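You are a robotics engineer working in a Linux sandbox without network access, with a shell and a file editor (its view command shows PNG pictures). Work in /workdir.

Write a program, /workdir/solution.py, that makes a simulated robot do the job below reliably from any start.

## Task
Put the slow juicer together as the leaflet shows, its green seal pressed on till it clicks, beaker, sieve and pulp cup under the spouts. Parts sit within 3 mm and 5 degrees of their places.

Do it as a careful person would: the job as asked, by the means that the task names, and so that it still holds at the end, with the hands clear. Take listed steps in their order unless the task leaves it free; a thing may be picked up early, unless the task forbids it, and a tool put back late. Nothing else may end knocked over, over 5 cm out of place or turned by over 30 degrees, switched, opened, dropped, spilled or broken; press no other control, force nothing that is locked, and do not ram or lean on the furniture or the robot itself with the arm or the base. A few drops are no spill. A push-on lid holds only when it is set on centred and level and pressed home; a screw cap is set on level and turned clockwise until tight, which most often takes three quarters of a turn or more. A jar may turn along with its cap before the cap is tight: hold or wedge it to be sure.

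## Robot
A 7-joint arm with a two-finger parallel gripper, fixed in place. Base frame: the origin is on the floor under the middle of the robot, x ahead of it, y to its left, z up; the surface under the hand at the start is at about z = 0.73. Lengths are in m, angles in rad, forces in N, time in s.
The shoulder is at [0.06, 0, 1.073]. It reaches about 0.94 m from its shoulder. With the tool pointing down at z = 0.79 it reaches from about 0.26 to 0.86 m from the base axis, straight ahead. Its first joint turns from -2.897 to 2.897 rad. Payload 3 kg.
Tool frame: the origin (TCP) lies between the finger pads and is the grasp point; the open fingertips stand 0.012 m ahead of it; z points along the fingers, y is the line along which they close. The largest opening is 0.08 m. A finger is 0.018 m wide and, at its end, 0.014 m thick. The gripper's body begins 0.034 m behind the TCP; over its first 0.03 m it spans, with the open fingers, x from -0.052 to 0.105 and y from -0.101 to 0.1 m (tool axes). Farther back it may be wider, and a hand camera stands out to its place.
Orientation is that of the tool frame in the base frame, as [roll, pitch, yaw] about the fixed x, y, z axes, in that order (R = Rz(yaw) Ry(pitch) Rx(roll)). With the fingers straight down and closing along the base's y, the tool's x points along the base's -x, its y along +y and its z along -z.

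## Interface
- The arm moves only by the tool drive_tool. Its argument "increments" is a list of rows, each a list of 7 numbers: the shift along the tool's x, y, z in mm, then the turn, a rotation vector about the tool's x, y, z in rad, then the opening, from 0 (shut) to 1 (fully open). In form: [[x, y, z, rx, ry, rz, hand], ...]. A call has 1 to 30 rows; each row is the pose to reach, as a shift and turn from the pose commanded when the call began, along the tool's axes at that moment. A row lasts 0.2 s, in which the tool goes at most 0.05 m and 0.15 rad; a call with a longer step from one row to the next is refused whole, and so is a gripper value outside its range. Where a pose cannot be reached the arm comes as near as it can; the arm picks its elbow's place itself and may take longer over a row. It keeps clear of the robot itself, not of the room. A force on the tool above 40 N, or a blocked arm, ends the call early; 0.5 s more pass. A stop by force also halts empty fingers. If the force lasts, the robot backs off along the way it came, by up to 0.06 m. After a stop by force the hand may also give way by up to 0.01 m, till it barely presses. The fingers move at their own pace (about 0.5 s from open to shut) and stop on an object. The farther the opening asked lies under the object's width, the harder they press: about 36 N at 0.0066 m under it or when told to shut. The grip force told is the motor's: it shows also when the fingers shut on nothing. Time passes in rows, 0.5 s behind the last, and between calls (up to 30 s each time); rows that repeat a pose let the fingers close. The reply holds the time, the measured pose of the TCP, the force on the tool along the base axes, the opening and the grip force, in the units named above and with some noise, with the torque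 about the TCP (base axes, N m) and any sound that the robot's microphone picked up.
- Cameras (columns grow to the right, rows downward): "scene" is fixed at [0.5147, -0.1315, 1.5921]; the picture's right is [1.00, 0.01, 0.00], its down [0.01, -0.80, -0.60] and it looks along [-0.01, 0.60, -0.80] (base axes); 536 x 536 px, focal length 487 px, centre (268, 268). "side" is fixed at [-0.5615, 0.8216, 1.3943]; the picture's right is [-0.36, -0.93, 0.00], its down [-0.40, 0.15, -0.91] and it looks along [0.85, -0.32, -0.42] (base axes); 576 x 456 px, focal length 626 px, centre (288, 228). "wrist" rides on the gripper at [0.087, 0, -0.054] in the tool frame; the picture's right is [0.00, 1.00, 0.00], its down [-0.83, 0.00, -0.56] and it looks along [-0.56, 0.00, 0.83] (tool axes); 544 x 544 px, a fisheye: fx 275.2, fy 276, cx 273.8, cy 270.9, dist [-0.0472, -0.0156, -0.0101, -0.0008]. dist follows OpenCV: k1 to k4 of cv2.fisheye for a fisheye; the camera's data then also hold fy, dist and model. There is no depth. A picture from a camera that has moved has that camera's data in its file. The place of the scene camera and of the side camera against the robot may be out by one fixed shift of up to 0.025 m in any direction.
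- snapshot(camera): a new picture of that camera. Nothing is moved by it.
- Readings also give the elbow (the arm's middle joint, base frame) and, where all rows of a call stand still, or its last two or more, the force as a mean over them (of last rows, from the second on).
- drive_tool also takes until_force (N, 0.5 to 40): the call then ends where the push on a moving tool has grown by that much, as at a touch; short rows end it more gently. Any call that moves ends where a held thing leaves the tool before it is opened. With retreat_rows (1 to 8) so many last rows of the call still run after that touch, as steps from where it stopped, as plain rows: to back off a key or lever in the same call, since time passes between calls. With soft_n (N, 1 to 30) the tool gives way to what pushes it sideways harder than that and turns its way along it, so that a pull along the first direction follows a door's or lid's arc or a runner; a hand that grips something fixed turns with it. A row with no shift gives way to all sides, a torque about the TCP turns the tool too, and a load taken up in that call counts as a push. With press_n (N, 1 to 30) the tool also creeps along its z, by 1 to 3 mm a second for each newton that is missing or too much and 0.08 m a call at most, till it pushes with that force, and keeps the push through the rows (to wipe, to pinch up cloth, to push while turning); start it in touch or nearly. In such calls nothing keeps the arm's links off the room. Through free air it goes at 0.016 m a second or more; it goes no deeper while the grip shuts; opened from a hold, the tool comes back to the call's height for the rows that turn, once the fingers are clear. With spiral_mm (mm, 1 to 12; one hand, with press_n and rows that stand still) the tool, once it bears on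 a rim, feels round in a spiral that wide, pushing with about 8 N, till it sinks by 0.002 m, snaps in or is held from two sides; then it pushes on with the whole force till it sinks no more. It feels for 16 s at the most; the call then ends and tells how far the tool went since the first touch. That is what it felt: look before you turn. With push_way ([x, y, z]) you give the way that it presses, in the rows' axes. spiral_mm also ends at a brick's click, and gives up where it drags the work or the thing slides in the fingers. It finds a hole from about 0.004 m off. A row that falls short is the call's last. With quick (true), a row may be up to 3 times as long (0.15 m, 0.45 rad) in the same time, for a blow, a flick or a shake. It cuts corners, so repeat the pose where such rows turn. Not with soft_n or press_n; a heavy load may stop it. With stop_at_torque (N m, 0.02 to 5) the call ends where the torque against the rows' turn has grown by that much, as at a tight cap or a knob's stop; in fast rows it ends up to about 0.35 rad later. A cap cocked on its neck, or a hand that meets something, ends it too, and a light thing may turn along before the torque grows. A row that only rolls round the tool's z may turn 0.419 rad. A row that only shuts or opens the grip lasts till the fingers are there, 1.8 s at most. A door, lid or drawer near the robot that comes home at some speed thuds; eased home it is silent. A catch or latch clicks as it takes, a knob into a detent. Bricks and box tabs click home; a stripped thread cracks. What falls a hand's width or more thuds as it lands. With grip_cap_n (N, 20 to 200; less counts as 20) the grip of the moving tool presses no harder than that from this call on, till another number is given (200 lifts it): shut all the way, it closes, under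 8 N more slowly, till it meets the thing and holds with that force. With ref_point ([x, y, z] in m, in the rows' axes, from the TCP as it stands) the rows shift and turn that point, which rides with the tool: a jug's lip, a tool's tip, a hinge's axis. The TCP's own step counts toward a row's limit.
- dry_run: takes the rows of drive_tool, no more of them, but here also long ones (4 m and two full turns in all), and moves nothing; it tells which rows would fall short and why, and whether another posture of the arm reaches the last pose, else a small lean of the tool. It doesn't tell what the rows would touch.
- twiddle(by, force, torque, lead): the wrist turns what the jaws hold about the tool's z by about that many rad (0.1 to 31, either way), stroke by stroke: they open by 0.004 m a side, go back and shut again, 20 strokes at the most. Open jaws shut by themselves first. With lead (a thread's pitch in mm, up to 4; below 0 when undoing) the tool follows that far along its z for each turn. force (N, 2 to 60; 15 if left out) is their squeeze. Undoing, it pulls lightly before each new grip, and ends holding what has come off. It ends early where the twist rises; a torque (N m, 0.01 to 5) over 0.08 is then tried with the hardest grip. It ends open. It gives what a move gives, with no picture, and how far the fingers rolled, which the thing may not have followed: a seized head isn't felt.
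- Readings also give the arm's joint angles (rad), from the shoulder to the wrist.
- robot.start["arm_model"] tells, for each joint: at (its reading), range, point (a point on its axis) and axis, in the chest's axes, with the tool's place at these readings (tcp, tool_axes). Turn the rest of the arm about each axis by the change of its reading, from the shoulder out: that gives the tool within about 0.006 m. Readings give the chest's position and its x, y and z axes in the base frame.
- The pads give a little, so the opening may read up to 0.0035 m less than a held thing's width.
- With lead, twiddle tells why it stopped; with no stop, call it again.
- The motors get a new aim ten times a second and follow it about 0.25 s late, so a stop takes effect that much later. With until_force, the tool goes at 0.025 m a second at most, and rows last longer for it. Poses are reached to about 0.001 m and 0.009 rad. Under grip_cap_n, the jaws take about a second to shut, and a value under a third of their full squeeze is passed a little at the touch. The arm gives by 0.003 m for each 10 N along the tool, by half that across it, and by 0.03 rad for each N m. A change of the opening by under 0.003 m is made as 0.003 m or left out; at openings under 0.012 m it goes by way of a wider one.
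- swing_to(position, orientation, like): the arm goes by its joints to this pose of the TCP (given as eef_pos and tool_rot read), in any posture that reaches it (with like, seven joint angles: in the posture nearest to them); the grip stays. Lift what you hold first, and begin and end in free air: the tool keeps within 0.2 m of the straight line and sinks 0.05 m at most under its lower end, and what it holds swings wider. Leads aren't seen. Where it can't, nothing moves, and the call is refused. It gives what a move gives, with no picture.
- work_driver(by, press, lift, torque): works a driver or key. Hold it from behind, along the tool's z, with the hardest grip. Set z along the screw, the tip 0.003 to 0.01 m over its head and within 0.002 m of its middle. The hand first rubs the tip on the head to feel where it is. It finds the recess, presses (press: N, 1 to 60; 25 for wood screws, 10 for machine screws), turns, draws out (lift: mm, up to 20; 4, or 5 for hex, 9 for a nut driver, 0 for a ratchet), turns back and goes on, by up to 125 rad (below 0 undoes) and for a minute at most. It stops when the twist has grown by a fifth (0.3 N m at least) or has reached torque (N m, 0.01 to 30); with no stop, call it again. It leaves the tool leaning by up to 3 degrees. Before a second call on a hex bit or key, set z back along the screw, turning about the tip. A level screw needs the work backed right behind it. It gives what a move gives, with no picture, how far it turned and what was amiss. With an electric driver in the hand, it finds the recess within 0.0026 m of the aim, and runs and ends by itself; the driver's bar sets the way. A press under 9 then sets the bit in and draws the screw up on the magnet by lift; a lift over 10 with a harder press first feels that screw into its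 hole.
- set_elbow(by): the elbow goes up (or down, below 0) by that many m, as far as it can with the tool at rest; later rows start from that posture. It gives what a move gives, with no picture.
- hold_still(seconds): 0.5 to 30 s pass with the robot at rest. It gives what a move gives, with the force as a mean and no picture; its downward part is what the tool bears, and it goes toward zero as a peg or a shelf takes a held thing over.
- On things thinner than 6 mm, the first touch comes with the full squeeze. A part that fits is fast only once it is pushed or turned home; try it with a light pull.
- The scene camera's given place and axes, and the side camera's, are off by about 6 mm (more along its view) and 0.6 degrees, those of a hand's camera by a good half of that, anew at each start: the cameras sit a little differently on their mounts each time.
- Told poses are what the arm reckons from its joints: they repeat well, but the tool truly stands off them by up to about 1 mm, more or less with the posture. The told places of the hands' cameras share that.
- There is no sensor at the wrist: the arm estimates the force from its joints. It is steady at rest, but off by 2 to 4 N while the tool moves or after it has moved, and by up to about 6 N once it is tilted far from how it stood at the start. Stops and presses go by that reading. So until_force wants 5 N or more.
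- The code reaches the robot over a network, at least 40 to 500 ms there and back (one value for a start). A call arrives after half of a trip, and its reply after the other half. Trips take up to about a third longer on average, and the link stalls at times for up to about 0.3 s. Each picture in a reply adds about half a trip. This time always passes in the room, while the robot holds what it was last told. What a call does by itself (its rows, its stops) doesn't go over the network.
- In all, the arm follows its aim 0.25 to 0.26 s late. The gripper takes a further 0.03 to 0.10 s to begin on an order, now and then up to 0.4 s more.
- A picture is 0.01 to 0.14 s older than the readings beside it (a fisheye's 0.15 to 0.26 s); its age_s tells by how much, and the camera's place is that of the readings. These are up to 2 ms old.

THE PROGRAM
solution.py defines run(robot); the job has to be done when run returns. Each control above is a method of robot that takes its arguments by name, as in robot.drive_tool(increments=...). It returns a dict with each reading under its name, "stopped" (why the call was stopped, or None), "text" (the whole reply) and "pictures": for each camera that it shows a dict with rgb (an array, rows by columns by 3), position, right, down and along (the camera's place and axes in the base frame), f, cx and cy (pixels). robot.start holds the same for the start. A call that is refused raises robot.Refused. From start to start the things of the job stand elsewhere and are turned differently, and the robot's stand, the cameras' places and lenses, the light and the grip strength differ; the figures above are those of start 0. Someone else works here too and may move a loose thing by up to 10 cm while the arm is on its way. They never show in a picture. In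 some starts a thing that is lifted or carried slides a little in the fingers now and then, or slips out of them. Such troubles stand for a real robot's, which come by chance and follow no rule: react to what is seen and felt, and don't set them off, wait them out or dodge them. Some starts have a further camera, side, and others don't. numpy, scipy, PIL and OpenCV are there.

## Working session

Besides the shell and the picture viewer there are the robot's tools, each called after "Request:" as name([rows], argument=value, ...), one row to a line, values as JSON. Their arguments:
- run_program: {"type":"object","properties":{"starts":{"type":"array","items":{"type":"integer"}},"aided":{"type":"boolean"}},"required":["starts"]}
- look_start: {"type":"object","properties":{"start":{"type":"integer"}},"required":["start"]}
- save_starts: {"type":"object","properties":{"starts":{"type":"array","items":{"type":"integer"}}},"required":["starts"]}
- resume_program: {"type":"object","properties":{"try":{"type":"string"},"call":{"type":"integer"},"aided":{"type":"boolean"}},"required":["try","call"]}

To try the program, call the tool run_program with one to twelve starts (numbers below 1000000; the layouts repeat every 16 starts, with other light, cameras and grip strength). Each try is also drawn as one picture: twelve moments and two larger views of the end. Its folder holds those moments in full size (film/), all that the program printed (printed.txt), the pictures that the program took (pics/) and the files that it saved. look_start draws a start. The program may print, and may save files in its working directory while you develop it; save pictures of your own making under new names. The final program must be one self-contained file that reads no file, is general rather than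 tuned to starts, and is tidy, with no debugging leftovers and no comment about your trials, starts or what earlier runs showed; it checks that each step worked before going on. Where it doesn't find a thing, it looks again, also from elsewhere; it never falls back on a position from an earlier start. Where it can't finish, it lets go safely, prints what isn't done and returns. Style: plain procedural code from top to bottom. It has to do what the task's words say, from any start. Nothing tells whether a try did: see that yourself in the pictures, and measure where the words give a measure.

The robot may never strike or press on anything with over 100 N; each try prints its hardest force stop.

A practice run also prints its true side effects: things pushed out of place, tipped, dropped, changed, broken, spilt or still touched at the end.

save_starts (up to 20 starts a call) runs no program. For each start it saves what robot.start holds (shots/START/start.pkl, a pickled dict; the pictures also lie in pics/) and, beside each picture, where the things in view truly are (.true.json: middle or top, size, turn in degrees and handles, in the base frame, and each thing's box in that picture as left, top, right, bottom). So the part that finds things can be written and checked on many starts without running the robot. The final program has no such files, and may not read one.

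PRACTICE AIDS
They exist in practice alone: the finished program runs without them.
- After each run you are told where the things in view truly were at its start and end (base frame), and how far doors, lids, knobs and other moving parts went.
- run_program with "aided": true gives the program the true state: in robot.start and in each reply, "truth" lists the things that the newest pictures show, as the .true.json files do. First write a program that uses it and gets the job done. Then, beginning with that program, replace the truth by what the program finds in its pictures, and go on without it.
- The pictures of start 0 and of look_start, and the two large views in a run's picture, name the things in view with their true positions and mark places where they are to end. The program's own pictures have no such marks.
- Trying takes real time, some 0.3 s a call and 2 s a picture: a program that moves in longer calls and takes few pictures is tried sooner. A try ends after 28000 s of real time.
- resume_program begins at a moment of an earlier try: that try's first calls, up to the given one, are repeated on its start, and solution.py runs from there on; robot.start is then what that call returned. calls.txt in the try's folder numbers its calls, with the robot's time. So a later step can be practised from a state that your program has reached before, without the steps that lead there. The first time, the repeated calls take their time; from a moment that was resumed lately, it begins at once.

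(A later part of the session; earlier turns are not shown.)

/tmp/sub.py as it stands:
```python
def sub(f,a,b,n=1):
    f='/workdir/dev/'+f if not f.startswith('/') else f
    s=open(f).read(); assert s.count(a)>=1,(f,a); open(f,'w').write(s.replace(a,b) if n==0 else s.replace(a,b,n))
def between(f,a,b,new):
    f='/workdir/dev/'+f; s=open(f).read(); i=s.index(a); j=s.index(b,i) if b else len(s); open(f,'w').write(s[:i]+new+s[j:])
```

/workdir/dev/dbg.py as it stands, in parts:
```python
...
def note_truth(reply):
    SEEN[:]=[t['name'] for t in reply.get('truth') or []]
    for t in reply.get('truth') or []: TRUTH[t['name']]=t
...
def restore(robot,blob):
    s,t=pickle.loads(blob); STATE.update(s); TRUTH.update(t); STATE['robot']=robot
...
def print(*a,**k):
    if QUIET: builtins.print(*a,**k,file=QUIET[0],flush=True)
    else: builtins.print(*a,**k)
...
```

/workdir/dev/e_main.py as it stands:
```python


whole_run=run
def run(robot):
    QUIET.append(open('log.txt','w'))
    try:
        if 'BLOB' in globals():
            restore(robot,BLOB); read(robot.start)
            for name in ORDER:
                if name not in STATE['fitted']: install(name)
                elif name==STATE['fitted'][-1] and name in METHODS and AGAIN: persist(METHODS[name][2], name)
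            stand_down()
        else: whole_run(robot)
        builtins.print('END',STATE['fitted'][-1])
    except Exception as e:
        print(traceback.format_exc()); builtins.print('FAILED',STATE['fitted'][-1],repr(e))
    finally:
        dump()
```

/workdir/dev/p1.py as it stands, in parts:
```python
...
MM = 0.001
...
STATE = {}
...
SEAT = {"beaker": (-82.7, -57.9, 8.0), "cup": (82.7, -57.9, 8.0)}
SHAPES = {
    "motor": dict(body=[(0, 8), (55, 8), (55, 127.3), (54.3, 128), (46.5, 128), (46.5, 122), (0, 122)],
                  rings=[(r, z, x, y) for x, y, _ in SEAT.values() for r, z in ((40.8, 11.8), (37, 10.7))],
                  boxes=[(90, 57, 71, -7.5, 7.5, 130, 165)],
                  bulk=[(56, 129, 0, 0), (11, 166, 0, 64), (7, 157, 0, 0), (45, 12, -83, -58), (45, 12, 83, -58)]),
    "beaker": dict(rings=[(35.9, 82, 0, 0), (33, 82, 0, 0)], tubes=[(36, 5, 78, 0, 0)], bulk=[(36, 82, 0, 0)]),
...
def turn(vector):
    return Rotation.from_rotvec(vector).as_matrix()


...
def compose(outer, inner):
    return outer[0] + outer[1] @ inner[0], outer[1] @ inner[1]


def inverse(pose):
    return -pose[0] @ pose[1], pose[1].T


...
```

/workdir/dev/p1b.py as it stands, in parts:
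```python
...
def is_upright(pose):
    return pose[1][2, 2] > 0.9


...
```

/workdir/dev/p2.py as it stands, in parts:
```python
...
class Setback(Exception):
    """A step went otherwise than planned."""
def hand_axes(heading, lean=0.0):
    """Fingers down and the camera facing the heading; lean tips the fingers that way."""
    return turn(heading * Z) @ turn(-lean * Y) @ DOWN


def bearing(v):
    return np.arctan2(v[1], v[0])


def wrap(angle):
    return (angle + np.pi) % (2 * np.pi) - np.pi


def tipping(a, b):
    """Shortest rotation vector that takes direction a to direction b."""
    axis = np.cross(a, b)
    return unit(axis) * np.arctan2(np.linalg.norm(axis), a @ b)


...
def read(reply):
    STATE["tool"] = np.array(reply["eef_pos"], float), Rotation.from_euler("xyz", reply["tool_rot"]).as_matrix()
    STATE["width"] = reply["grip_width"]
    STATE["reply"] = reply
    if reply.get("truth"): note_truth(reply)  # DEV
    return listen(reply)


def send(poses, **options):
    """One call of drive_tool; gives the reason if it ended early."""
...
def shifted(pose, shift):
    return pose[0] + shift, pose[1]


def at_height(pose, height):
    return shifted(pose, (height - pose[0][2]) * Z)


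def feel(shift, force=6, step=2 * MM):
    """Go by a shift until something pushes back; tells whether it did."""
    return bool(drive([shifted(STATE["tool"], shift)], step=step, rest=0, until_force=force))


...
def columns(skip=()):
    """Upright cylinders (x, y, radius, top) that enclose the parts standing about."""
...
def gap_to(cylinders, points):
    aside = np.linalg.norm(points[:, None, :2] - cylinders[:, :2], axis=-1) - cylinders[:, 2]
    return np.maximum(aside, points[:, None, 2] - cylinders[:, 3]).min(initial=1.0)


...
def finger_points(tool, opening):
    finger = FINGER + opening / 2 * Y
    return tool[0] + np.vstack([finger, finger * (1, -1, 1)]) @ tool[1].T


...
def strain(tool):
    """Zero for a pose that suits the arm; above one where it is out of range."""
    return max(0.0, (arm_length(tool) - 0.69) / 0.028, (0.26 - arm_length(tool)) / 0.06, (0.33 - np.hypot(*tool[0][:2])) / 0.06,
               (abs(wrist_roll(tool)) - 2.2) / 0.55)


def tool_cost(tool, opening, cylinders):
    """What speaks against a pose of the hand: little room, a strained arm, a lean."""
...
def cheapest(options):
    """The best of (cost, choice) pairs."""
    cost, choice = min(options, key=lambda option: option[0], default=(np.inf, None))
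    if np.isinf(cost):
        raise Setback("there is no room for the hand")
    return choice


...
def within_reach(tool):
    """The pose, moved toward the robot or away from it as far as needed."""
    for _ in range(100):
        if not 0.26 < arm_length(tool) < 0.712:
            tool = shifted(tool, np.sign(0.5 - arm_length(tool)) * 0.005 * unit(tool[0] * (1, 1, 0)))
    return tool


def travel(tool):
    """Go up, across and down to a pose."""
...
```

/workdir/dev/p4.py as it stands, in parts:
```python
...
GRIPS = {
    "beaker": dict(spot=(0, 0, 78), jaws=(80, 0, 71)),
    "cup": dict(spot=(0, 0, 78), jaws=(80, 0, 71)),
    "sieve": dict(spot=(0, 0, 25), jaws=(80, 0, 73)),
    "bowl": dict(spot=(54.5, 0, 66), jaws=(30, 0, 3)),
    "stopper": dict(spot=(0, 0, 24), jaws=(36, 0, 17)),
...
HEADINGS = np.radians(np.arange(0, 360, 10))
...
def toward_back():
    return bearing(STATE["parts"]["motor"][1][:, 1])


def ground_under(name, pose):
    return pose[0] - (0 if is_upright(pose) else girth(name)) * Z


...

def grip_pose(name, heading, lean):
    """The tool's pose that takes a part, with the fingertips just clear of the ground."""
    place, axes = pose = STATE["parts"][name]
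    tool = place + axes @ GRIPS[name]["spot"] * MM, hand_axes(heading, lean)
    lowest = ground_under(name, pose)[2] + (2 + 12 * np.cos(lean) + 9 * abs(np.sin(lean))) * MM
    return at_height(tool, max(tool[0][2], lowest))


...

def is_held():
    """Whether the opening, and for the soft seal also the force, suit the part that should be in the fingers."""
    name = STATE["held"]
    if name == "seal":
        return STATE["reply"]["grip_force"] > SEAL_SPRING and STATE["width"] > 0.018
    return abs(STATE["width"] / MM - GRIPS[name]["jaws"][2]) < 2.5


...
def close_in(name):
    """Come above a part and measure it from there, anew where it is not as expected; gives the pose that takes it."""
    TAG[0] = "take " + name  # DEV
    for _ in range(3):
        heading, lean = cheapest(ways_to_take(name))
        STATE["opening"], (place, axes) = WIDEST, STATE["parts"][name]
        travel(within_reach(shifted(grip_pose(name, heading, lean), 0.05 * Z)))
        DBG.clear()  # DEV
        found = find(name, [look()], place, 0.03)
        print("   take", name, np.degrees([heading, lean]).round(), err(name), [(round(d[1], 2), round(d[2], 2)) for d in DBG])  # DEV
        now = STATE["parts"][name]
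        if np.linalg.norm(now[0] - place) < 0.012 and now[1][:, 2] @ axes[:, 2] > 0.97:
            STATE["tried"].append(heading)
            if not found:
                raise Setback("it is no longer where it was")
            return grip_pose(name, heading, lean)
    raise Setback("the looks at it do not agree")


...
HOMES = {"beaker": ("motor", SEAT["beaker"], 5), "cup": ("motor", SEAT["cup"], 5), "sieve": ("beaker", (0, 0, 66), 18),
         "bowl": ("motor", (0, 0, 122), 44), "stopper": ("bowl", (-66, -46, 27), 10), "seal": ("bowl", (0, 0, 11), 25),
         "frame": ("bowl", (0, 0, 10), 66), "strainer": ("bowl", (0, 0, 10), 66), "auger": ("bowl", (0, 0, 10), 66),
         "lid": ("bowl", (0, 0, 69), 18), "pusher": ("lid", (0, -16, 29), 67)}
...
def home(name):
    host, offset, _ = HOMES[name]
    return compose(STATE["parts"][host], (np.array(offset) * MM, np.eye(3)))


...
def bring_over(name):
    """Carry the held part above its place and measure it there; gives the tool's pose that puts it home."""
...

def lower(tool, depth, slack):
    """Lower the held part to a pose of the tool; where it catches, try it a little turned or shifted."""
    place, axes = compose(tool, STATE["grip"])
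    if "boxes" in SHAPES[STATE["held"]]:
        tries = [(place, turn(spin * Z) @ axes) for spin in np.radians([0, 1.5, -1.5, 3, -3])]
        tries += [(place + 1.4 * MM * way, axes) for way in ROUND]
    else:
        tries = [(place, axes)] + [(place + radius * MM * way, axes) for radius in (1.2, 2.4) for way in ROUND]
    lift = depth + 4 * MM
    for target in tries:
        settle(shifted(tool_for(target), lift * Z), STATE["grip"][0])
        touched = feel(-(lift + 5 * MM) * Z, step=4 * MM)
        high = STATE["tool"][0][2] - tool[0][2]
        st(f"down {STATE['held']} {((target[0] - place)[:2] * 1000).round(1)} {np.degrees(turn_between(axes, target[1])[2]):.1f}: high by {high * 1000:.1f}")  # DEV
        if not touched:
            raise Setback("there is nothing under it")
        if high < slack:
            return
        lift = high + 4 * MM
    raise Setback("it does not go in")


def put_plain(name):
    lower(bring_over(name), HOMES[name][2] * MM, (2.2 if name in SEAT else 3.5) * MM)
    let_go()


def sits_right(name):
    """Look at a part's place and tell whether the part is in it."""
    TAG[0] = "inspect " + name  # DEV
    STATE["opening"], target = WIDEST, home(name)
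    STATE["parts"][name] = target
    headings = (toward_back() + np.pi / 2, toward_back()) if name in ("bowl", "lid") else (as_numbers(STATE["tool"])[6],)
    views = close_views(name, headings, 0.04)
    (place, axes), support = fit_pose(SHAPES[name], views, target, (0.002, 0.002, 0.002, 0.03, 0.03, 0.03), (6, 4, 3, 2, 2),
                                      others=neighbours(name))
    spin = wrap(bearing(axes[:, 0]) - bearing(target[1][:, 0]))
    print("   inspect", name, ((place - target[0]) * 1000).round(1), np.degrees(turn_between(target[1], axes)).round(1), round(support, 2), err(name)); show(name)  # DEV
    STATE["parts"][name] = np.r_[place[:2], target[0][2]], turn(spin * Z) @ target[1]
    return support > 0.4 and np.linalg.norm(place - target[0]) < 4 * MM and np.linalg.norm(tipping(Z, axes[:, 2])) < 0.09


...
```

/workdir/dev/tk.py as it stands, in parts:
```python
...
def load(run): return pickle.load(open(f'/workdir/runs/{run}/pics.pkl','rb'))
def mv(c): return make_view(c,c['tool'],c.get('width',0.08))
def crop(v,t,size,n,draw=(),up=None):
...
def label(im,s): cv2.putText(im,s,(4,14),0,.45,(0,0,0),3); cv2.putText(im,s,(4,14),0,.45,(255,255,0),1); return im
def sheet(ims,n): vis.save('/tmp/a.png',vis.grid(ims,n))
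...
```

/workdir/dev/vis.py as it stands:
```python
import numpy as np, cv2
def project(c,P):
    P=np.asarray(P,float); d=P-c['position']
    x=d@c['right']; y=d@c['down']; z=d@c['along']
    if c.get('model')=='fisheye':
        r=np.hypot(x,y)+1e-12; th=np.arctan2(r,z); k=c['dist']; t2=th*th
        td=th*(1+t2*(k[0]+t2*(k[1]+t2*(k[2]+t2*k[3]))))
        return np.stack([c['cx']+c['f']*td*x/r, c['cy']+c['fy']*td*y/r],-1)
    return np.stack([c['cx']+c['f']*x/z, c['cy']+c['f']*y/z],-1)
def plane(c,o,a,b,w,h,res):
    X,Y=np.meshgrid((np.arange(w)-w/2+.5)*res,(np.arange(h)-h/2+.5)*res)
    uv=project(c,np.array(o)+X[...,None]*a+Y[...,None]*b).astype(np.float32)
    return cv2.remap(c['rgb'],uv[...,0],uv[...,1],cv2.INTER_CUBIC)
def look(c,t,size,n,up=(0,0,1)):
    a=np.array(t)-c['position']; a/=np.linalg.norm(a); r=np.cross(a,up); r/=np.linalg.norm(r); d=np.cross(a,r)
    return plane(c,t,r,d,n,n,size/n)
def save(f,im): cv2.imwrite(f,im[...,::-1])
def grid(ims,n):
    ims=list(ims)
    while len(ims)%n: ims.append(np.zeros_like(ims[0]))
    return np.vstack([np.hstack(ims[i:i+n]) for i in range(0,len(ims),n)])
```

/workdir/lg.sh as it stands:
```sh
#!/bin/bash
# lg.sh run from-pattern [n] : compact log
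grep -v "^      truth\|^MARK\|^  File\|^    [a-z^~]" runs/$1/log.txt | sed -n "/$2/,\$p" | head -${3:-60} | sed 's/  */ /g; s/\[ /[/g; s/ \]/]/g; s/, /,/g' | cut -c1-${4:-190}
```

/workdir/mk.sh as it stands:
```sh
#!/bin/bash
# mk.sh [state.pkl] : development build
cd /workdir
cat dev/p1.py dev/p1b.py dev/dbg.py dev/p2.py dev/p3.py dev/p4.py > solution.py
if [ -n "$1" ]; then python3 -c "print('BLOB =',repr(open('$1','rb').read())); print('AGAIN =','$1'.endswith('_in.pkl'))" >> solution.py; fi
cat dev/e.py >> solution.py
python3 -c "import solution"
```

```bash
cd /workdir; cat > /tmp/t40.py <<'E'
exec(open('/workdir/dev/tk.py').read())
P=load('062_start83')
ims=[]
for c in P[-9:]:
    if not c['name'].startswith(('inspect','put')): continue
    STATE['mount']=c['mount']; v=mv(c)
    b=c['parts']['bowl'][0]
    ims.append(label(crop(v,b+0.08*Z,0.17,380),c['name']))
    print(c['name'],[(t['name'],t['centre'],t['tilt'],t['foot_top_z']) for t in c['truth'] if t['name'] in('auger','juicer strainer','chute lid','wiper frame','juicer bowl')])
sheet(ims,3)
E
python3 /tmp/t40.py
```

```text
put lid [('juicer bowl', [0.547, 0.404, 0.892], 0, [0.852, 0.932]), ('wiper frame', [0.544, 0.401, 0.89], 0, [0.862, 0.918]), ('juicer strainer', [0.544, 0.401, 0.893], 0, [0.862, 0.924]), ('auger', [0.543, 0.401, 0.9], 0, [0.862, 0.937]), ('chute lid', [0.548, 0.405, 1.002], 0, [0.954, 1.049])]
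inspect lid [('juicer bowl', [0.546, 0.405, 0.892], 0, [0.852, 0.932]), ('wiper frame', [0.543, 0.402, 0.89], 0, [0.862, 0.918]), ('juicer strainer', [0.544, 0.403, 0.893], 0, [0.862, 0.924]), ('auger', [0.543, 0.396, 0.905], 11, [0.862, 0.947]), ('chute lid', [0.548, 0.408, 0.97], 2, [0.92, 1.021])]
inspect lid [('juicer bowl', [0.546, 0.405, 0.892], 0, [0.852, 0.932]), ('wiper frame', [0.543, 0.402, 0.89], 0, [0.862, 0.918]), ('juicer strainer', [0.544, 0.403, 0.893], 0, [0.862, 0.924]), ('auger', [0.543, 0.396, 0.905], 11, [0.862, 0.947]), ('chute lid', [0.548, 0.408, 0.97], 2, [0.92, 1.021])]
put pusher [('juicer bowl', [0.546, 0.405, 0.892], 0, [0.852, 0.932]), ('wiper frame', [0.543, 0.402, 0.89], 0, [0.862, 0.918]), ('juicer strainer', [0.544, 0.403, 0.893], 0, [0.862, 0.924]), ('auger', [0.543, 0.396, 0.905], 11, [0.862, 0.947]), ('chute lid', [0.548, 0.408, 0.97], 2, [0.92, 1.021])]
inspect pusher [('juicer bowl', [0.546, 0.405, 0.892], 0, [0.852, 0.932]), ('wiper frame', [0.543, 0.402, 0.89], 0, [0.862, 0.918]), ('juicer strainer', [0.544, 0.403, 0.893], 0, [0.862, 0.924]), ('auger', [0.542, 0.397, 0.904], 11, [0.861, 0.947]), ('chute lid', [0.546, 0.408, 0.971], 2, [0.92, 1.021])]
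```

View /tmp/a.png

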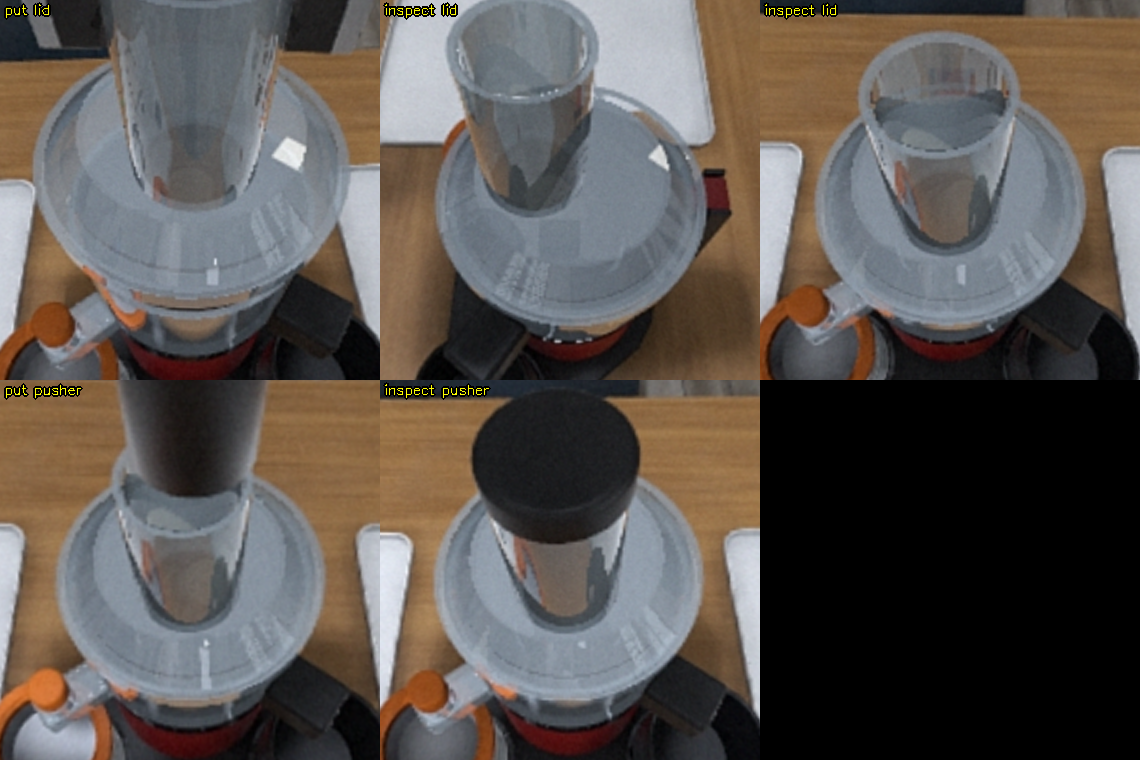

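```bash
cd /workdir; cat > dev/e.py <<'E'


def run(robot):
    restore(robot,BLOB); read(robot.start)
    def see(tag):
        r=robot.snapshot(camera='wrist'); note_truth(r)
        t=TRUTH['auger']; l=TRUTH['chute lid']; s=TRUTH.get('green seal') if 'green seal' in SEEN else None
        print(tag,STATE['tool'][0],STATE['reply']['contact_force'],'auger',t['centre'],t['tilt'],'lid',l['centre'],l['tilt'], s and (s['centre'],s['tilt']))
        return t['tilt']
    see('start')
    top=STATE['tool']
    touched=feel(-0.027*Z,step=4*MM); print(STATE['reply']['text'][:600])
    if see('down')>3: return
    low=STATE['tool']
    rng=np.random.default_rng(0)
    for k in range(25):
        send([shifted(low,np.r_[rng.normal(0,.0006,2),0.008])]*3)
        feel(-0.014*Z,step=4*MM)
        if see(k)>3: break
E
./mk.sh runs/062_start83/state_lid_held.pkl
```

```text
(no output)
```

Request:
resume_program(try="062_start83", call=433, aided=true)

```text
start 83: the program ran to its end; ended at 904 s after 78 calls; force stops 0; side effects: sj lid is still touched; picture: runs/063_start83/film.png
truly, at the start (base frame, m): juicer motor middle [0.534, 0.392, 0.812], turned -45.0 degrees; juicer bowl middle [0.253, 0.521, 0.774], turned -45.0 degrees; wiper frame middle [0.313, 0.641, 0.762], turned -45.0 degrees; juicer strainer middle [0.429, 0.576, 0.765], turned -45.0 degrees; auger middle [0.716, 0.073, 0.771], turned 7.0 degrees; chute lid middle [0.606, 0.159, 0.781], turned -45.0 degrees; fruit pusher middle [0.849, 0.212, 0.773], turned -45.0 degrees; spout stopper middle [0.378, 0.477, 0.745], turned -45.0 degrees; juice beaker middle [0.674, 0.26, 0.775], turned -45.0 degrees; pulp cup middle [0.771, 0.178, 0.775], turned 133.0 degrees; froth sieve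 middle [0.796, 0.303, 0.747], turned -170.0 degrees; green seal middle [0.531, 0.685, 0.734], turned 176.0 degrees; left draining tray middle [0.33, 0.568, 0.736], turned -45.0 degrees
truly, at the end (base frame, m): juicer motor middle [0.534, 0.392, 0.812], turned -45.0 degrees; juicer bowl middle [0.546, 0.405, 0.892], turned -45.0 degrees; wiper frame middle [0.544, 0.403, 0.89], turned -45.0 degrees; juicer strainer middle [0.543, 0.403, 0.893], turned -43.0 degrees; auger middle [0.543, 0.402, 0.9], turned 8.0 degrees; chute lid middle [0.549, 0.408, 0.977], turned -43.0 degrees; fruit pusher middle [0.849, 0.212, 0.773], turned -45.0 degrees; spout stopper middle [0.464, 0.416, 0.891], turned -79.0 degrees; juice beaker middle [0.444, 0.419, 0.779], turned -90.0 degrees; pulp cup middle [0.56, 0.303, 0.779], turned 168.0 degrees; froth sieve middle [0.444, 0.419, 0.817], turned -121.0 degrees; right draining tray middle [0.709, 0.189, 0.736], turned -45.0 degrees; left draining tray middle [0.33, 0.568, 0.736], turned -45.0 degrees; juicer leaflet middle [0.874, 0.684, 1.033], turned -44.0 degrees
truly, parts that move: coffee mill drawer slides from 0 (shut) to 70 (open) mm: -0 at the start, -0 to -0 on the way, -0 at the end
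15] [0.6, -0.5, 3.7] auger [0.543, 0.402, 0.9] 0 lid [0.546, 0.406, 0.969] 0 ([0.544, 0.401, 0.867], 0)
6 [0.5297 0.3903 1.0084] [-1.2, -3.5, 1.4] auger [0.543, 0.402, 0.9] 1 lid [0.546, 0.407, 0.977] 3 ([0.543, 0.402, 0.868], 1)
7 [0.5311 0.3908 1.0092] [0.8, 0.1, 1.5] auger [0.543, 0.402, 0.9] 0 lid [0.547, 0.407, 0.977] 2 ([0.543, 0.402, 0.867], 0)
8 [0.5322 0.3899 1.0086] [-1.2, -1.2, 1.5] auger [0.543, 0.402, 0.9] 0 lid [0.548, 0.406, 0.977] 2 ([0.543, 0.402, 0.867], 0)
9 [0.5313 0.3918 1.009 ] [-0.4, -0.6, 1.2] auger [0.543, 0.402, 0.9] 0 lid [0.547, 0.408, 0.977] 2 ([0.543, 0.402, 0.867], 0)
10 [0.5318 0.3913 1.0089] [-1.0, 0.9, 0.7] auger [0.543, 0.402, 0.9] 0 lid [0.548, 0.408, 0.977] 3 ([0.543, 0.402, 0.867], 0)
11 [0.5316 0.3911 1.0089] [0.3, -0.7, 1.1] auger [0.543, 0.402, 0.9] 0 lid [0.547, 0.407, 0.977] 3 ([0.543, 0.402, 0.867], 0)
12 [0.5326 0.3906 1.0089] [0.3, -0.2, 1.2] auger [0.543, 0.402, 0.9] 0 lid [0.548, 0.407, 0.977] 3 ([0.543, 0.402, 0.867], 0)
13 [0.5309 0.3908 1.0088] [-1.0, -0.8, 0.5] auger [0.543, 0.402, 0.9] 0 lid [0.546, 0.407, 0.977] 2 ([0.543, 0.402, 0.867], 0)
14 [0.5315 0.3903 1.0088] [0.4, 0.4, 1.7] auger [0.543, 0.402, 0.9] 0 lid [0.547, 0.407, 0.977] 2 ([0.543, 0.402, 0.867], 0)
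15 [0.5318 0.3904 1.0087] [-0.5, -1.2, 0.8] auger [0.543, 0.402, 0.9] 0 lid [0.548, 0.406, 0.977] 2 ([0.543, 0.402, 0.867], 0)
16 [0.5317 0.3913 1.0087] [-0.8, 0.6, 0.6] auger [0.543, 0.402, 0.9] 0 lid [0.548, 0.407, 0.977] 3 ([0.543, 0.402, 0.867], 0)
17 [0.5314 0.3905 1.0089] [-0.4, -1.0, 1.0] auger [0.543, 0.402, 0.9] 0 lid [0.547, 0.407, 0.977] 2 ([0.543, 0.402, 0.867], 0)
18 [0.5313 0.3904 1.0086] [-0.4, 0.2, 2.9] auger [0.543, 0.402, 0.9] 0 lid [0.547, 0.407, 0.977] 3 ([0.543, 0.402, 0.867], 0)
19 [0.5326 0.3919 1.0086] [-1.9, -0.6, 1.3] auger [0.543, 0.402, 0.9] 0 lid [0.548, 0.408, 0.977] 2 ([0.543, 0.402, 0.867], 0)
20 [0.5307 0.3918 1.0086] [0.1, -0.2, 2.3] auger [0.543, 0.402, 0.9] 0 lid [0.546, 0.408, 0.977] 2 ([0.543, 0.402, 0.867], 0)
21 [0.5332 0.391  1.0087] [-0.2, -0.4, 0.3] auger [0.543, 0.402, 0.9] 0 lid [0.549, 0.407, 0.977] 2 ([0.543, 0.402, 0.867], 0)
22 [0.5314 0.3909 1.0084] [-0.2, 0.0, 2.1] auger [0.543, 0.402, 0.9] 0 lid [0.547, 0.407, 0.977] 2 ([0.543, 0.402, 0.867], 0)
23 [0.5327 0.3918 1.0086] [-0.7, 0.6, 0.5] auger [0.543, 0.402, 0.9] 0 lid [0.548, 0.408, 0.977] 3 ([0.543, 0.402, 0.867], 0)
24 [0.5336 0.3919 1.0083] [-1.5, 0.6, 1.9] auger [0.543, 0.402, 0.9] 0 lid [0.549, 0.408, 0.977] 2 ([0.543, 0.402, 0.867], 0)
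```

```bash
cd /workdir; head -12 runs/063_start83/printed.txt | cut -c1-700; head -5 runs/063_start83/calls.txt; sed -n 430,440p runs/063_start83/calls.txt; sed -n 430,437p runs/062_start83/calls.txt
```

```text
start [0.5321 0.391  1.0289] [-0.5, 0.7, 0.9] auger [0.543, 0.401, 0.9] 0 lid [0.547, 0.406, 0.991] 0 ([0.544, 0.401, 0.867], 0)
time: 834.3
eef_pos: [0.5318, 0.3907, 1.0066]
tool_rot: [-3.14, 0.004, -2.45]
contact_force: [-0.9, -0.5, 2.7]
torque: [0.18, 0.07, 0.09]
grip_width: 0.0419
grip_force: 25.3
joint angles: [0.476, 0.26, 0.232, 1.906, -0.073, 0.981, 0.049]
elbow: [0.192, 0.0899, 1.358]
joints allow a turn about the tool's z of: [2.094, -4.189]
chest position: [0.0001, -0.0002, 1.0731]
1 0.1 s snapshot
2 3.0 s drive_tool
3 4.2 s drive_tool
4 5.2 s drive_tool
5 5.3 s snapshot
430 827.8 s drive_tool
431 829.2 s drive_tool
432 830.6 s drive_tool
433 832.0 s drive_tool
434 832.1 s snapshot
435 834.3 s drive_tool
436 834.4 s snapshot
437 835.7 s drive_tool
438 837.3 s drive_tool
439 837.4 s snapshot
440 838.7 s drive_tool
430 827.8 s drive_tool
431 829.2 s drive_tool
432 830.6 s drive_tool
433 832.0 s drive_tool
434 834.4 s drive_tool
435 836.1 s drive_tool
436 839.8 s drive_tool
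437 844.0 s drive_tool
```

```bash
cd /workdir; sed -n 13,26p runs/063_start83/printed.txt | cut -c1-300; cat runs/063_start83/calls.txt | sed -n 452,460p; ls runs/063_start83/pics | head -30
```

```text
chest axes: [[1.0, 0.0, 0.0], [0.0, 1.0, 0.0], [0.0, 0.0, 1.0]]
stopped in row 7: the force on the tool changed by as much as was asked; the commanded pose now lies on the row's line, as far along as the tool got
down [0.5318 0.3907 1.0066] [-0.9, -0.5, 2.7] auger [0.543, 0.401, 0.9] 0 lid [0.547, 0.406, 0.968] 0 ([0.544, 0.401, 0.867], 0)
0 [0.5318 0.3909 1.0047] [-1.2, 0.2, 1.1] auger [0.543, 0.402, 0.9] 0 lid [0.548, 0.406, 0.969] 0 ([0.543, 0.402, 0.867], 0)
1 [0.5325 0.3905 1.0043] [-1.5, 1.2, -1.2] auger [0.543, 0.402, 0.9] 0 lid [0.548, 0.405, 0.971] 0 ([0.544, 0.401, 0.867], 0)
2 [0.5317 0.3908 1.0018] [0.7, -0.8, -0.2] auger [0.543, 0.402, 0.9] 0 lid [0.547, 0.406, 0.969] 0 ([0.544, 0.401, 0.867], 0)
3 [0.5323 0.3912 1.0016] [-0.5, 0.3, 1.9] auger [0.543, 0.402, 0.9] 0 lid [0.547, 0.406, 0.969] 0 ([0.544, 0.401, 0.867], 0)
4 [0.5318 0.3899 1.0016] [0.8, -0.2, 2.9] auger [0.543, 0.402, 0.9] 0 lid [0.547, 0.405, 0.969] 0 ([0.544, 0.401, 0.867], 0)
5 [0.5314 0.3906 1.0015] [0.6, -0.5, 3.7] auger [0.543, 0.402, 0.9] 0 lid [0.546, 0.406, 0.969] 0 ([0.544, 0.401, 0.867], 0)
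6 [0.5297 0.3903 1.0084] [-1.2, -3.5, 1.4] auger [0.543, 0.402, 0.9] 1 lid [0.546, 0.407, 0.977] 3 ([0.543, 0.402, 0.868], 1)
7 [0.5311 0.3908 1.0092] [0.8, 0.1, 1.5] auger [0.543, 0.402, 0.9] 0 lid [0.547, 0.407, 0.977] 2 ([0.543, 0.402, 0.867], 0)
8 [0.5322 0.3899 1.0086] [-1.2, -1.2, 1.5] auger [0.543, 0.402, 0.9] 0 lid [0.548, 0.406, 0.977] 2 ([0.543, 0.402, 0.867], 0)
9 [0.5313 0.3918 1.009 ] [-0.4, -0.6, 1.2] auger [0.543, 0.402, 0.9] 0 lid [0.547, 0.408, 0.977] 2 ([0.543, 0.402, 0.867], 0)
10 [0.5318 0.3913 1.0089] [-1.0, 0.9, 0.7] auger [0.543, 0.402, 0.9] 0 lid [0.548, 0.408, 0.977] 3 ([0.543, 0.402, 0.867], 0)
452 850.2 s drive_tool
453 851.6 s drive_tool
454 851.7 s snapshot
455 853.0 s drive_tool
456 854.4 s drive_tool
457 854.5 s snapshot
458 855.8 s drive_tool
459 857.1 s drive_tool
460 857.2 s snapshot
484_wrist.json
484_wrist.png
486_wrist.json
486_wrist.png
489_wrist.json
489_wrist.png
493_wrist.json
493_wrist.png
496_wrist.json
496_wrist.png
499_wrist.json
499_wrist.png
502_wrist.json
502_wrist.png
505_wrist.json
505_wrist.png
508_wrist.json
508_wrist.png
511_wrist.json
511_wrist.png
514_wrist.json
514_wrist.png
517_wrist.json
517_wrist.png
520_wrist.json
520_wrist.png
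523_wrist.json
523_wrist.png
526_wrist.json
526_wrist.png
```

```bash
cd /workdir; for r in runs/041* runs/048* runs/053* runs/057* runs/058* runs/062*; do f=$r/log.txt; [ -f $f ] || f=$r/printed.txt; grep -B12 -A0 "slipped from\|not between" $f | grep -E "gripped|left the tool|slipped|not between|NOT HELD" | tail -4 | sed 's/  */ /g; s/stopped in row//; s/; the commanded.*one//' | cut -c1-110 | sed "s|^|${r#runs/} |"; grep -q "slipped from" $f && tail -1 $f | cut -c1-100; done
```

```text
048_start43  gripped bowl t 590.9 p [0.2899, 0.5527, 0.8015] F [0.3, -0.6, 2.0] w 0.0035 30.8
048_start43  stop 592.6  7: the held thing left the tool [0.2898, 0.5526, 0.8278] [0.7, -0.7, -1.3]
048_start43 bowl: it slipped from the fingers

053_start32 seal: it slipped from the fingers.
053_start32  raise Setback("it slipped from the fingers")
053_start32 <run_path>.Setback: it slipped from the fingers
053_start32 Stopped: it slipped from the fingers. Not done: seal, frame, strainer, auger, lid, pusher.
Stopped: it slipped from the fingers. Not done: seal, frame, strainer, auger, lid, pusher.
053_start40  gripped beaker t 126.2 p [0.674, 0.2581, 0.8121] F [-0.7, -0.3, -0.6] w 0.0713 26.4
053_start40  stop 131.6  8: the held thing left the tool [0.5997, 0.3101, 1.0036] [0.3, 0.3, -0.3]
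053_start40 beaker: it slipped from the fingers.
Stopped: it was not found. Not done: beaker, cup, sieve, bowl, stopper, seal, frame, strainer, auger
053_start43  gripped beaker t 107.8 p [0.6733, 0.3297, 0.8119] F [0.7, 0.4, 0.7] w 0.0714 30.7
053_start43  stop 109.6  7: the held thing left the tool [0.6728, 0.3298, 0.84] [-0.8, 0.0, -1.8]
053_start43 beaker: it slipped from the fingers.
Stopped: there is no room for the hand. Not done: seal, frame, strainer, auger, lid, pusher.
057_start51 lid: it slipped from the fingers.
057_start51  gripped lid t 1017.9 p [0.5843, 0.1469, 0.8196] F [-2.4, -1.8, 0.3] w 0.0418 30.8
057_start51  stop 1020.3  9: the held thing left the tool [0.5838, 0.1468, 0.8502] [-0.9, -0.5, 0.5]
057_start51 lid: it slipped from the fingers.
The juicer is put together.
058_start57  gripped auger t 741.4 p [0.7777, 0.0678, 0.8079] F [-0.8, -0.2, 2.3] w 0.0194 27.3
058_start57  gripped lid t 789.0 p [0.6244, 0.0388, 0.8202] F [0.6, 0.1, 1.7] w 0.0418 27.3
058_start57  stop 792.7  3: the held thing left the tool [0.6238, 0.0387, 0.9461] [-0.5, -0.9, -1.2]
058_start57 lid: it slipped from the fingers.
Stopped: it was not found. Not done: pusher.
058_start58 seal: it slipped from the fingers.
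058_start58  raise Setback("it slipped from the fingers")
058_start58 <run_path>.Setback: it slipped from the fingers
058_start58 Stopped: it slipped from the fingers. Not done: seal, frame, strainer, auger, lid, pusher.
Stopped: it slipped from the fingers. Not done: seal, frame, strainer, auger, lid, pusher.
058_start64  gripped beaker t 125.5 p [0.6026, 0.2582, 0.8122] F [-1.1, 0.2, -0.5] w 0.0712 33.3
058_start64  gripped cup t 192.3 p [0.6735, 0.1735, 0.8122] F [-0.3, 0.9, 1.0] w 0.0712 33.0
058_start64  stop 196.3  3: the held thing left the tool [0.6739, 0.1738, 0.9498] [-1.7, 0.4, 1.1]
058_start64 cup: it slipped from the fingers.
The juicer is put together.
062_start58  gripped cup t 179.4 p [0.7087, 0.1394, 0.8121] F [0.4, 0.6, 0.4] w 0.0713 28.8
062_start58  gripped sieve t 239.2 p [0.742, 0.257, 0.759] F [-0.4, 0.3, 0.0] w 0.0728 29.3
062_start58  stop 241.1  8: the held thing left the tool [0.7422, 0.2573, 0.7895] [0.3, 1.2, -1.6]
062_start58 sieve: it slipped from the fingers.
The juicer is put together.
062_start81  gripped bowl t 301.1 p [0.2875, 0.4799, 0.8001] F [2.8, -0.9, 0.4] w 0.0036 29.0
062_start81  stop 305.2  5: the held thing left the tool [0.2884, 0.4789, 0.9971] [2.9, -0.1, 0.3]
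062_start81 bowl: it slipped from the fingers.
Stopped: there is no room for the hand. Not done: stopper, seal, frame, strainer, auger, lid, pusher
062_start94  gripped sieve t 252.9 p [0.6703, 0.1875, 0.7587] F [1.1, 0.7, -0.4] w 0.0729 27.0
062_start94  gripped bowl t 306.8 p [0.1801, 0.3743, 0.8004] F [-0.7, 1.9, 1.8] w 0.0036 26.8
062_start94  stop 311.0  5: the held thing left the tool [0.1801, 0.3737, 1.0067] [0.3, -0.3, 1.4]
062_start94 bowl: it slipped from the fingers.
Stopped: there is no room for the hand. Not done: bowl, stopper, seal, frame, strainer, auger, lid, 
```

```bash
cd /workdir; cat /tmp/sub.py; cp dev/p4.py dev/old/p4_062.py; cp dev/p1b.py dev/old/p1b_062.py; cat > /tmp/ed1.py <<'E'
exec(open('/tmp/sub.py').read())
f='/workdir/dev/p4.py'
between(f,'def grip_pose(','def is_held(','''def grip_pose(name, spot, heading, lean):
    """The tool's pose that takes a part by a spot, with the fingertips just clear of the ground."""
    place, axes = pose = STATE["parts"][name]
    tool = place + axes @ spot * MM, hand_axes(heading, lean)
    lowest = ground_under(name, pose)[2] + (2 + 12 * np.cos(lean) + 9 * abs(np.sin(lean))) * MM
    return at_height(tool, max(tool[0][2], lowest))


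def grasps(name):
    """The spots, headings and leans by which the fingers can hold a part as it stands or lies."""
    spot, axes = np.array(GRIPS[name]["spot"], float), STATE["parts"][name][1]
    leans = np.radians([0, -10, 10, -20, 20])
    if not is_upright(STATE["parts"][name]):
        return [(spot, bearing(end * axes[:, 2]), lean) for end in (1, -1) for lean in np.radians(np.arange(-48, 33, 4))]
    if name == "bowl":
        return [(turn(angle * Z) @ spot, bearing(axes[:, 0]) + angle + side * np.pi / 2, lean)
                for angle in np.radians(np.arange(-225, 46, 15)) for side in (1, -1) for lean in leans]
    if name in ("seal", "stopper"):
        return [(spot, heading, lean) for heading in np.radians(np.arange(0, 360, 3)) for lean in np.radians(np.arange(-48, 22, 3))]
    return [(spot, heading, lean) for heading in HEADINGS for lean in leans]


def ways_to_take(name, without=None):
    """The grasps of a part where it is, with their costs."""
    way_in, _, width = GRIPS[name]["jaws"]
    cylinders, opening, pose = columns(skip=[name, without]), max(way_in, width) * MM, STATE["parts"][name]
    liked = bearing(pose[1][:, 1]) if "boxes" in SHAPES[name] else toward_back()
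    options = []
    for spot, heading, lean in grasps(name):
        tool = grip_pose(name, spot, heading, lean)
        cost = tool_cost(tool, opening, cylinders)
        if np.isfinite(cost):
            cost += 0.1 * abs(wrap(heading - liked)) + 2 * (name == "seal" and lean != 0)
            cost += 0.005 * np.linalg.norm(spot - GRIPS[name]["spot"])
            fingers = np.vstack([finger_points(tool, gap * MM) for gap in (way_in, width)])
            cost += 6 * np.clip(1 - gap_to(STATE["rims"], fingers) / (5 * MM), 0, 1)
            cost += sum(np.cos(heading - tried) ** 8 for tried in STATE["tried"])
            if "boxes" in SHAPES[name]:
                cost += min(2 * strain(compose(home(name), compose(inverse(pose), tool))), 3) ** 2
            if not is_upright(pose):
                cost += 8 * (tool[1][:, 2] @ pose[1][:, 2] > -0.3) - 2 * abs(lean)
        options.append((cost, (spot, heading, lean)))
    return options


''')
sub(f,'''        heading, lean = cheapest(ways_to_take(name))
''','''        spot, heading, lean = cheapest(ways_to_take(name))
''')
sub(f,'travel(within_reach(shifted(grip_pose(name, heading, lean), 0.05 * Z)))','travel(within_reach(shifted(grip_pose(name, spot, heading, lean), 0.05 * Z)))')
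sub(f,'return grip_pose(name, heading, lean)','return grip_pose(name, spot, heading, lean)')
sub(f,'print("   take", name, np.degrees','print("   take", name, spot.round(), np.degrees')
sub(f,'''def lower(tool, depth, slack):
    """Lower the held part to a pose of the tool; where it catches, try it a little turned or shifted."""''','''def lower(tool, depth, slack, beyond=5 * MM):
    """Lower the held part to a pose of the tool, aiming so far beyond it; where it catches, try it turned or shifted."""''')
sub(f,'touched = feel(-(lift + 5 * MM) * Z, step=4 * MM)','touched = feel(-(lift + beyond) * Z, step=4 * MM)')
sub(f,'''        if not touched:
            raise Setback("there is nothing under it")''','''        if beyond > 0 and not touched:
            raise Setback("there is nothing under it")''')
sub(f,'''    lower(bring_over(name), HOMES[name][2] * MM, (2.2 if name in SEAT else 3.5) * MM)
''','''    """Set a part on its seat; lid and pusher are let go just above theirs, so as not to jolt the loose parts under them."""
    beyond = -1.2 if name in ("lid", "pusher") else 5
    lower(bring_over(name), HOMES[name][2] * MM, (2.2 if name in SEAT else 3.5) * MM, beyond * MM)
''')
sub(f,'''    return support > 0.4 and np.linalg.norm(place - target[0]) < 4 * MM and np.linalg.norm(tipping(Z, axes[:, 2])) < 0.09
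''','''    tilt = np.degrees(np.linalg.norm(tipping(Z, axes[:, 2])))
    return support > 0.4 and np.linalg.norm(place - target[0]) < 4 * MM and tilt < (1.2 if name == "lid" else 5)
''')
E
python3 /tmp/ed1.py; cp dev/e_main.py dev/e.py; ./mk.sh; ./lg.sh 062_start94 "take bowl" 30 200;  ./lg.sh 062_start81 "take bowl" 30 200; ./lg.sh 062_start66 "take bowl" 30 200; grep -n " 311.0 \| 305.2 " runs/062_start94/calls.txt runs/062_start81/calls.txt
```

```text
def sub(f,a,b,n=1):
    f='/workdir/dev/'+f if not f.startswith('/') else f
    s=open(f).read(); assert s.count(a)>=1,(f,a); open(f,'w').write(s.replace(a,b) if n==0 else s.replace(a,b,n))
def between(f,a,b,new):
    f='/workdir/dev/'+f; s=open(f).read(); i=s.index(a); j=s.index(b,i) if b else len(s); open(f,'w').write(s[:i]+new+s[j:])
 take bowl [45. 0.] err [-2.5 0.6 0.2] 0.4d [(0.64,0.64),(0.54,0.2),(0.42,0.63)]
 gripped bowl t 306.8 p [0.1801,0.3743,0.8004] F [-0.7,1.9,1.8] w 0.0036 26.8
 stop 311.0 stopped in row 5: the held thing left the tool; the commanded pose is now the measured one [0.1801,0.3737,1.0067] [0.3,-0.3,1.4]
bowl: it slipped from the fingers.
 LOCATE stopper True [15. -43. 5.] err [9.8 -10. 8.] LYING [(0.84,0.69),(0.55,0.69),(0.42,0.15)]
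 LOCATE bowl True [93. -48. -207.] err [1.2 1.4 3.] 0.3d [(0.68,0.43),(0.55,0.42),(0.55,0.21),(0.42,0.14)]
bowl: there is no room for the hand.
 LOCATE stopper True [-7. 13. -5.] err [2.8 2.7 3.] [(0.85,0.79),(0.55,0.77)]
bowl: there is no room for the hand.
 take bowl [130. 0.] err [0. 1.6 3.2] 0.6d [(0.57,0.47),(0.55,0.25),(0.53,0.25),(0.42,0.36)]
 MET t 362.3 p [0.2806,0.339,0.8251] F [0.3,2.9,4.1] w 0.0294 0.0
bowl: the hand met something.
bowl: there is no room for the hand.
Traceback (most recent call last):
<run_path>.Setback: there is no room for the hand

Stopped: there is no room for the hand. Not done: bowl,stopper,seal,frame,strainer,auger,lid,pusher.
 take bowl [45. 0.] err [-1.2 0.9 0.2] 0.1d [(0.56,0.58),(0.48,0.23),(0.42,0.57)]
 gripped bowl t 301.1 p [0.2875,0.4799,0.8001] F [2.8,-0.9,0.4] w 0.0036 29.0
 stop 305.2 stopped in row 5: the held thing left the tool; the commanded pose is now the measured one [0.2884,0.4789,0.9971] [2.9,-0.1,0.3]
bowl: it slipped from the fingers.
 LOCATE stopper True [108. -32. -4.] err [110. -13.4 -3.] [(0.45,0.58),(0.44,0.52),(0.42,0.29)]
 LOCATE bowl True [60. -55. -197.] err [0. 1.9 2.] 0.5d [(0.47,0.42),(0.55,0.42),(0.53,0.3),(0.42,0.11)]
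 take bowl [29. 0.] err [-0.2 0.8 2.3] 0.5d [(0.58,0.46),(0.53,0.24),(0.42,0.46)]
 gripped bowl t 331.0 p [0.3365,0.4144,0.8004] F [2.3,-1.7,2.8] w 0.0036 29.4
 grip bowl [0.8 54.4 63.4] moved [0.5 -0.4 -2.3] [0.7 0.7 1.] [0.39,0.23,0.16,0.33,0.41] true [0.2 53.9 65.8] tilt 1
 down bowl [0. 0.] 0.0: high by 2.7 t 348.6 p [0.5824,0.3642,0.9179] F [0.4,-3.0,0.9] w 0.0036 29.1
 inspect bowl [0.5 0.2 -0.] [0.4 0.1 -0.1] 0.57 err [-1.5 0.8 0.] -0.0d
 LOCATE stopper True [-112. 26. 13.] err [-1.6 12.5 10.] LYING [(0.88,0.87),(0.55,0.86),(0.42,0.43)]
stopper: there is no room for the hand.
 LOCATE stopper True [1. -14. -9.] err [-0.2 -1.2 1.] [(0.84,0.81),(0.55,0.77)]
 take stopper [186. -42.] err [-2. 11.9 10.] LYING [(0.85,0.72),(0.55,0.47),(0.42,0.45)]
stopper: there is no room for the hand.
 LOCATE stopper True [2. -14. -9.] err [-0.5 -2. 1.] [(0.85,0.83),(0.55,0.82)]
 take stopper [186. -42.] err [-1.6 12.1 10.] LYING [(0.86,0.81),(0.55,0.43),(0.42,0.46)]
stopper: there is no room for the hand.
 LOCATE stopper True [1. -14. -9.] err [-0.5 -1.4 1.] [(0.85,0.81),(0.55,0.81)]
 take stopper [186. -42.] err [-1.8 11.7 10.] LYING [(0.84,0.66),(0.55,0.47),(0.42,0.47)]
stopper: there is no room for the hand.
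 LOCATE stopper True [2. -14. -9.] err [-0.1 -1.9 1.] [(0.84,0.83),(0.55,0.83)]
 take stopper [186. -42.] err [-1.7 11.8 10.] LYING [(0.85,0.68),(0.55,0.43),(0.42,0.62)]
stopper: there is no room for the hand.
Traceback (most recent call last):
<run_path>.Setback: there is no room for the hand

Stopped: there is no room for the hand. Not done: stopper,seal,frame,strainer,auger,lid,pusher.
 take bowl [46. 0.] err [-0.7 -0.9 -0.] 0.3d [(0.65,0.71),(0.42,0.71)]
 gripped bowl t 271.9 p [0.1462,0.4783,0.8] F [-0.3,-0.8,0.7] w 0.0035 26.3
 grip bowl [0.8 53.6 66.7] moved [1.6 -1.2 0.6] [0.3 -0.3 -0.3] [0.37,0.46,0.15,0.38,0.34] true [0.2 53.7 67.1] tilt 0
 down bowl [0. 0.] 0.0: high by 34.9 t 289.2 p [0.4409,0.3637,0.953] F [0.1,-2.8,-1.3] w 0.0035 26.6
 down bowl [0. 0.] 1.5: high by 35.4 t 299.4 p [0.4427,0.3652,0.9535] F [0.4,0.4,-1.3] w 0.0035 26.5
 down bowl [0. 0.] -1.5: high by 30.1 t 312.4 p [0.4405,0.3629,0.9482] F [-1.0,-2.3,-1.2] w 0.0035 26.2
 down bowl [0. 0.] 3.0: high by 32.3 t 318.1 p [0.4427,0.3642,0.9504] F [0.1,-1.2,-0.1] w 0.0035 26.7
 down bowl [0. 0.] -3.0: high by 31.6 t 322.6 p [0.4384,0.363,0.9497] F [-0.4,-1.4,-1.9] w 0.0035 26.3
 down bowl [1.4 0.] 0.0: high by 31.0 t 329.9 p [0.4423,0.3622,0.9491] F [-0.4,-1.3,-2.1] w 0.0035 26.1
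 down bowl [-1.4 0.] 0.0: high by 33.1 t 335.7 p [0.4392,0.364,0.9512] F [0.9,-0.1,-2.0] w 0.0035 26.4
 down bowl [-0.7 1.2] 0.0: high by 34.1 t 340.0 p [0.4405,0.3653,0.9522] F [-0.4,-0.6,-3.1] w 0.0035 25.9
 down bowl [0.7 -1.2] 0.0: high by 32.2 t 345.8 p [0.4419,0.3628,0.9503] F [0.6,-0.3,-2.8] w 0.0035 26.5
 down bowl [0.7 1.2] 0.0: high by 33.7 t 348.5 p [0.442,0.3655,0.9518] F [0.2,-0.2,-1.6] w 0.0035 26.1
 down bowl [-0.7 -1.2] 0.0: high by 31.5 t 353.0 p [0.4404,0.3623,0.9496] F [1.0,-0.3,-0.4] w 0.0035 26.2
bowl: it does not go in.
 set down bowl high by 0.8 t 372.1 p [0.1466,0.4804,0.8011] F [-0.2,-0.8,-2.2] w 0.0035 26.5
 LOCATE stopper True [9. 14. -9.] err [0.2 0.8 -0.] [(0.92,0.82)]
 take bowl [48. 0.] err [-1.3 -1.4 -0.2] 0.8d [(0.62,0.71),(0.53,0.22),(0.42,0.7)]
 gripped bowl t 400.4 p [0.1494,0.4819,0.7998] F [-0.5,-0.7,-0.5] w 0.0035 26.3
 grip bowl [0.4 53.7 67.1] moved [0.2 -0.6 0.8] [-0.3 -1.7 -1.3] [0.34,0.41,0.18,0.33,0.31] true [0.4 53.7 66.3] tilt 0
 down bowl [0. 0.] 0.0: high by 0.3 t 416.4 p [0.441,0.3638,0.9192] F [-0.9,-2.4,-0.5] w 0.0035 26.5
 inspect bowl [0.6 0. -0.2] [0.1 -0.1 0.1] 0.65 err [-0.5 -0.1 -0.2] 0.2d
 take stopper [69. 0.] err [-0.4 -0.3 -0.] [(0.7,0.92),(0.42,0.92)]
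 gripped stopper t 464.2 p [0.1572,0.3427,0.7545] F [-0.2,-0.7,2.3] w 0.0165 26.1
 grip stopper [-0.3 -0.3 24.9] moved [-0.6 -0.8 0.4] [0.8 0.6 -0.] [0.7,0.28,0.27] true [-0.2 -0.1 24.3] tilt 0
 down stopper [0. 0.] 0.0: high by 7.1 t 478.6 p [0.322,0.4146,0.9108] F [-1.2,-0.4,2.5] w 0.0165 26.5
 press -1.1@3 -1.9@6 -4.2@6 -4.5@8 -6.1@10 -6.5@14
 stopper [0.2 0.4 2.7] lean [-2.5 -2.2] 0.91
 press -0.7@3 -1.4@6 -1.7@12 -1.7@13 -3.0@17 -3.4@21
 stopper [0.6 0.5 0.4] lean [-0.8 -0.6] 0.94
runs/062_start94/calls.txt:149:149 311.0 s drive_tool
runs/062_start81/calls.txt:158:158 305.2 s drive_toolTraceback (most recent call last):
  File "/tmp/ed1.py", line 3, in <module>
    between(f,'def grip_pose(','def is_held(','''def grip_pose(name, spot, heading, lean):
    ~~~~~~~^^^^^^^^^^^^^^^^^^^^^^^^^^^^^^^^^^^^^^^^^^^^^^^^^^^^^^^^^^^^^^^^^^^^^^^^^^^^^^^
        """The tool's pose that takes a part by a spot, with the fingertips just clear of the ground."""
        ^^^^^^^^^^^^^^^^^^^^^^^^^^^^^^^^^^^^^^^^^^^^^^^^^^^^^^^^^^^^^^^^^^^^^^^^^^^^^^^^^^^^^^^^^^^^^^^^
    ...<42 lines>...
    
    
    ''')
    ^^^^
  File "<string>", line 5, in between
FileNotFoundError: [Errno 2] No such file or directory: '/workdir/dev//workdir/dev/p4.py'
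```

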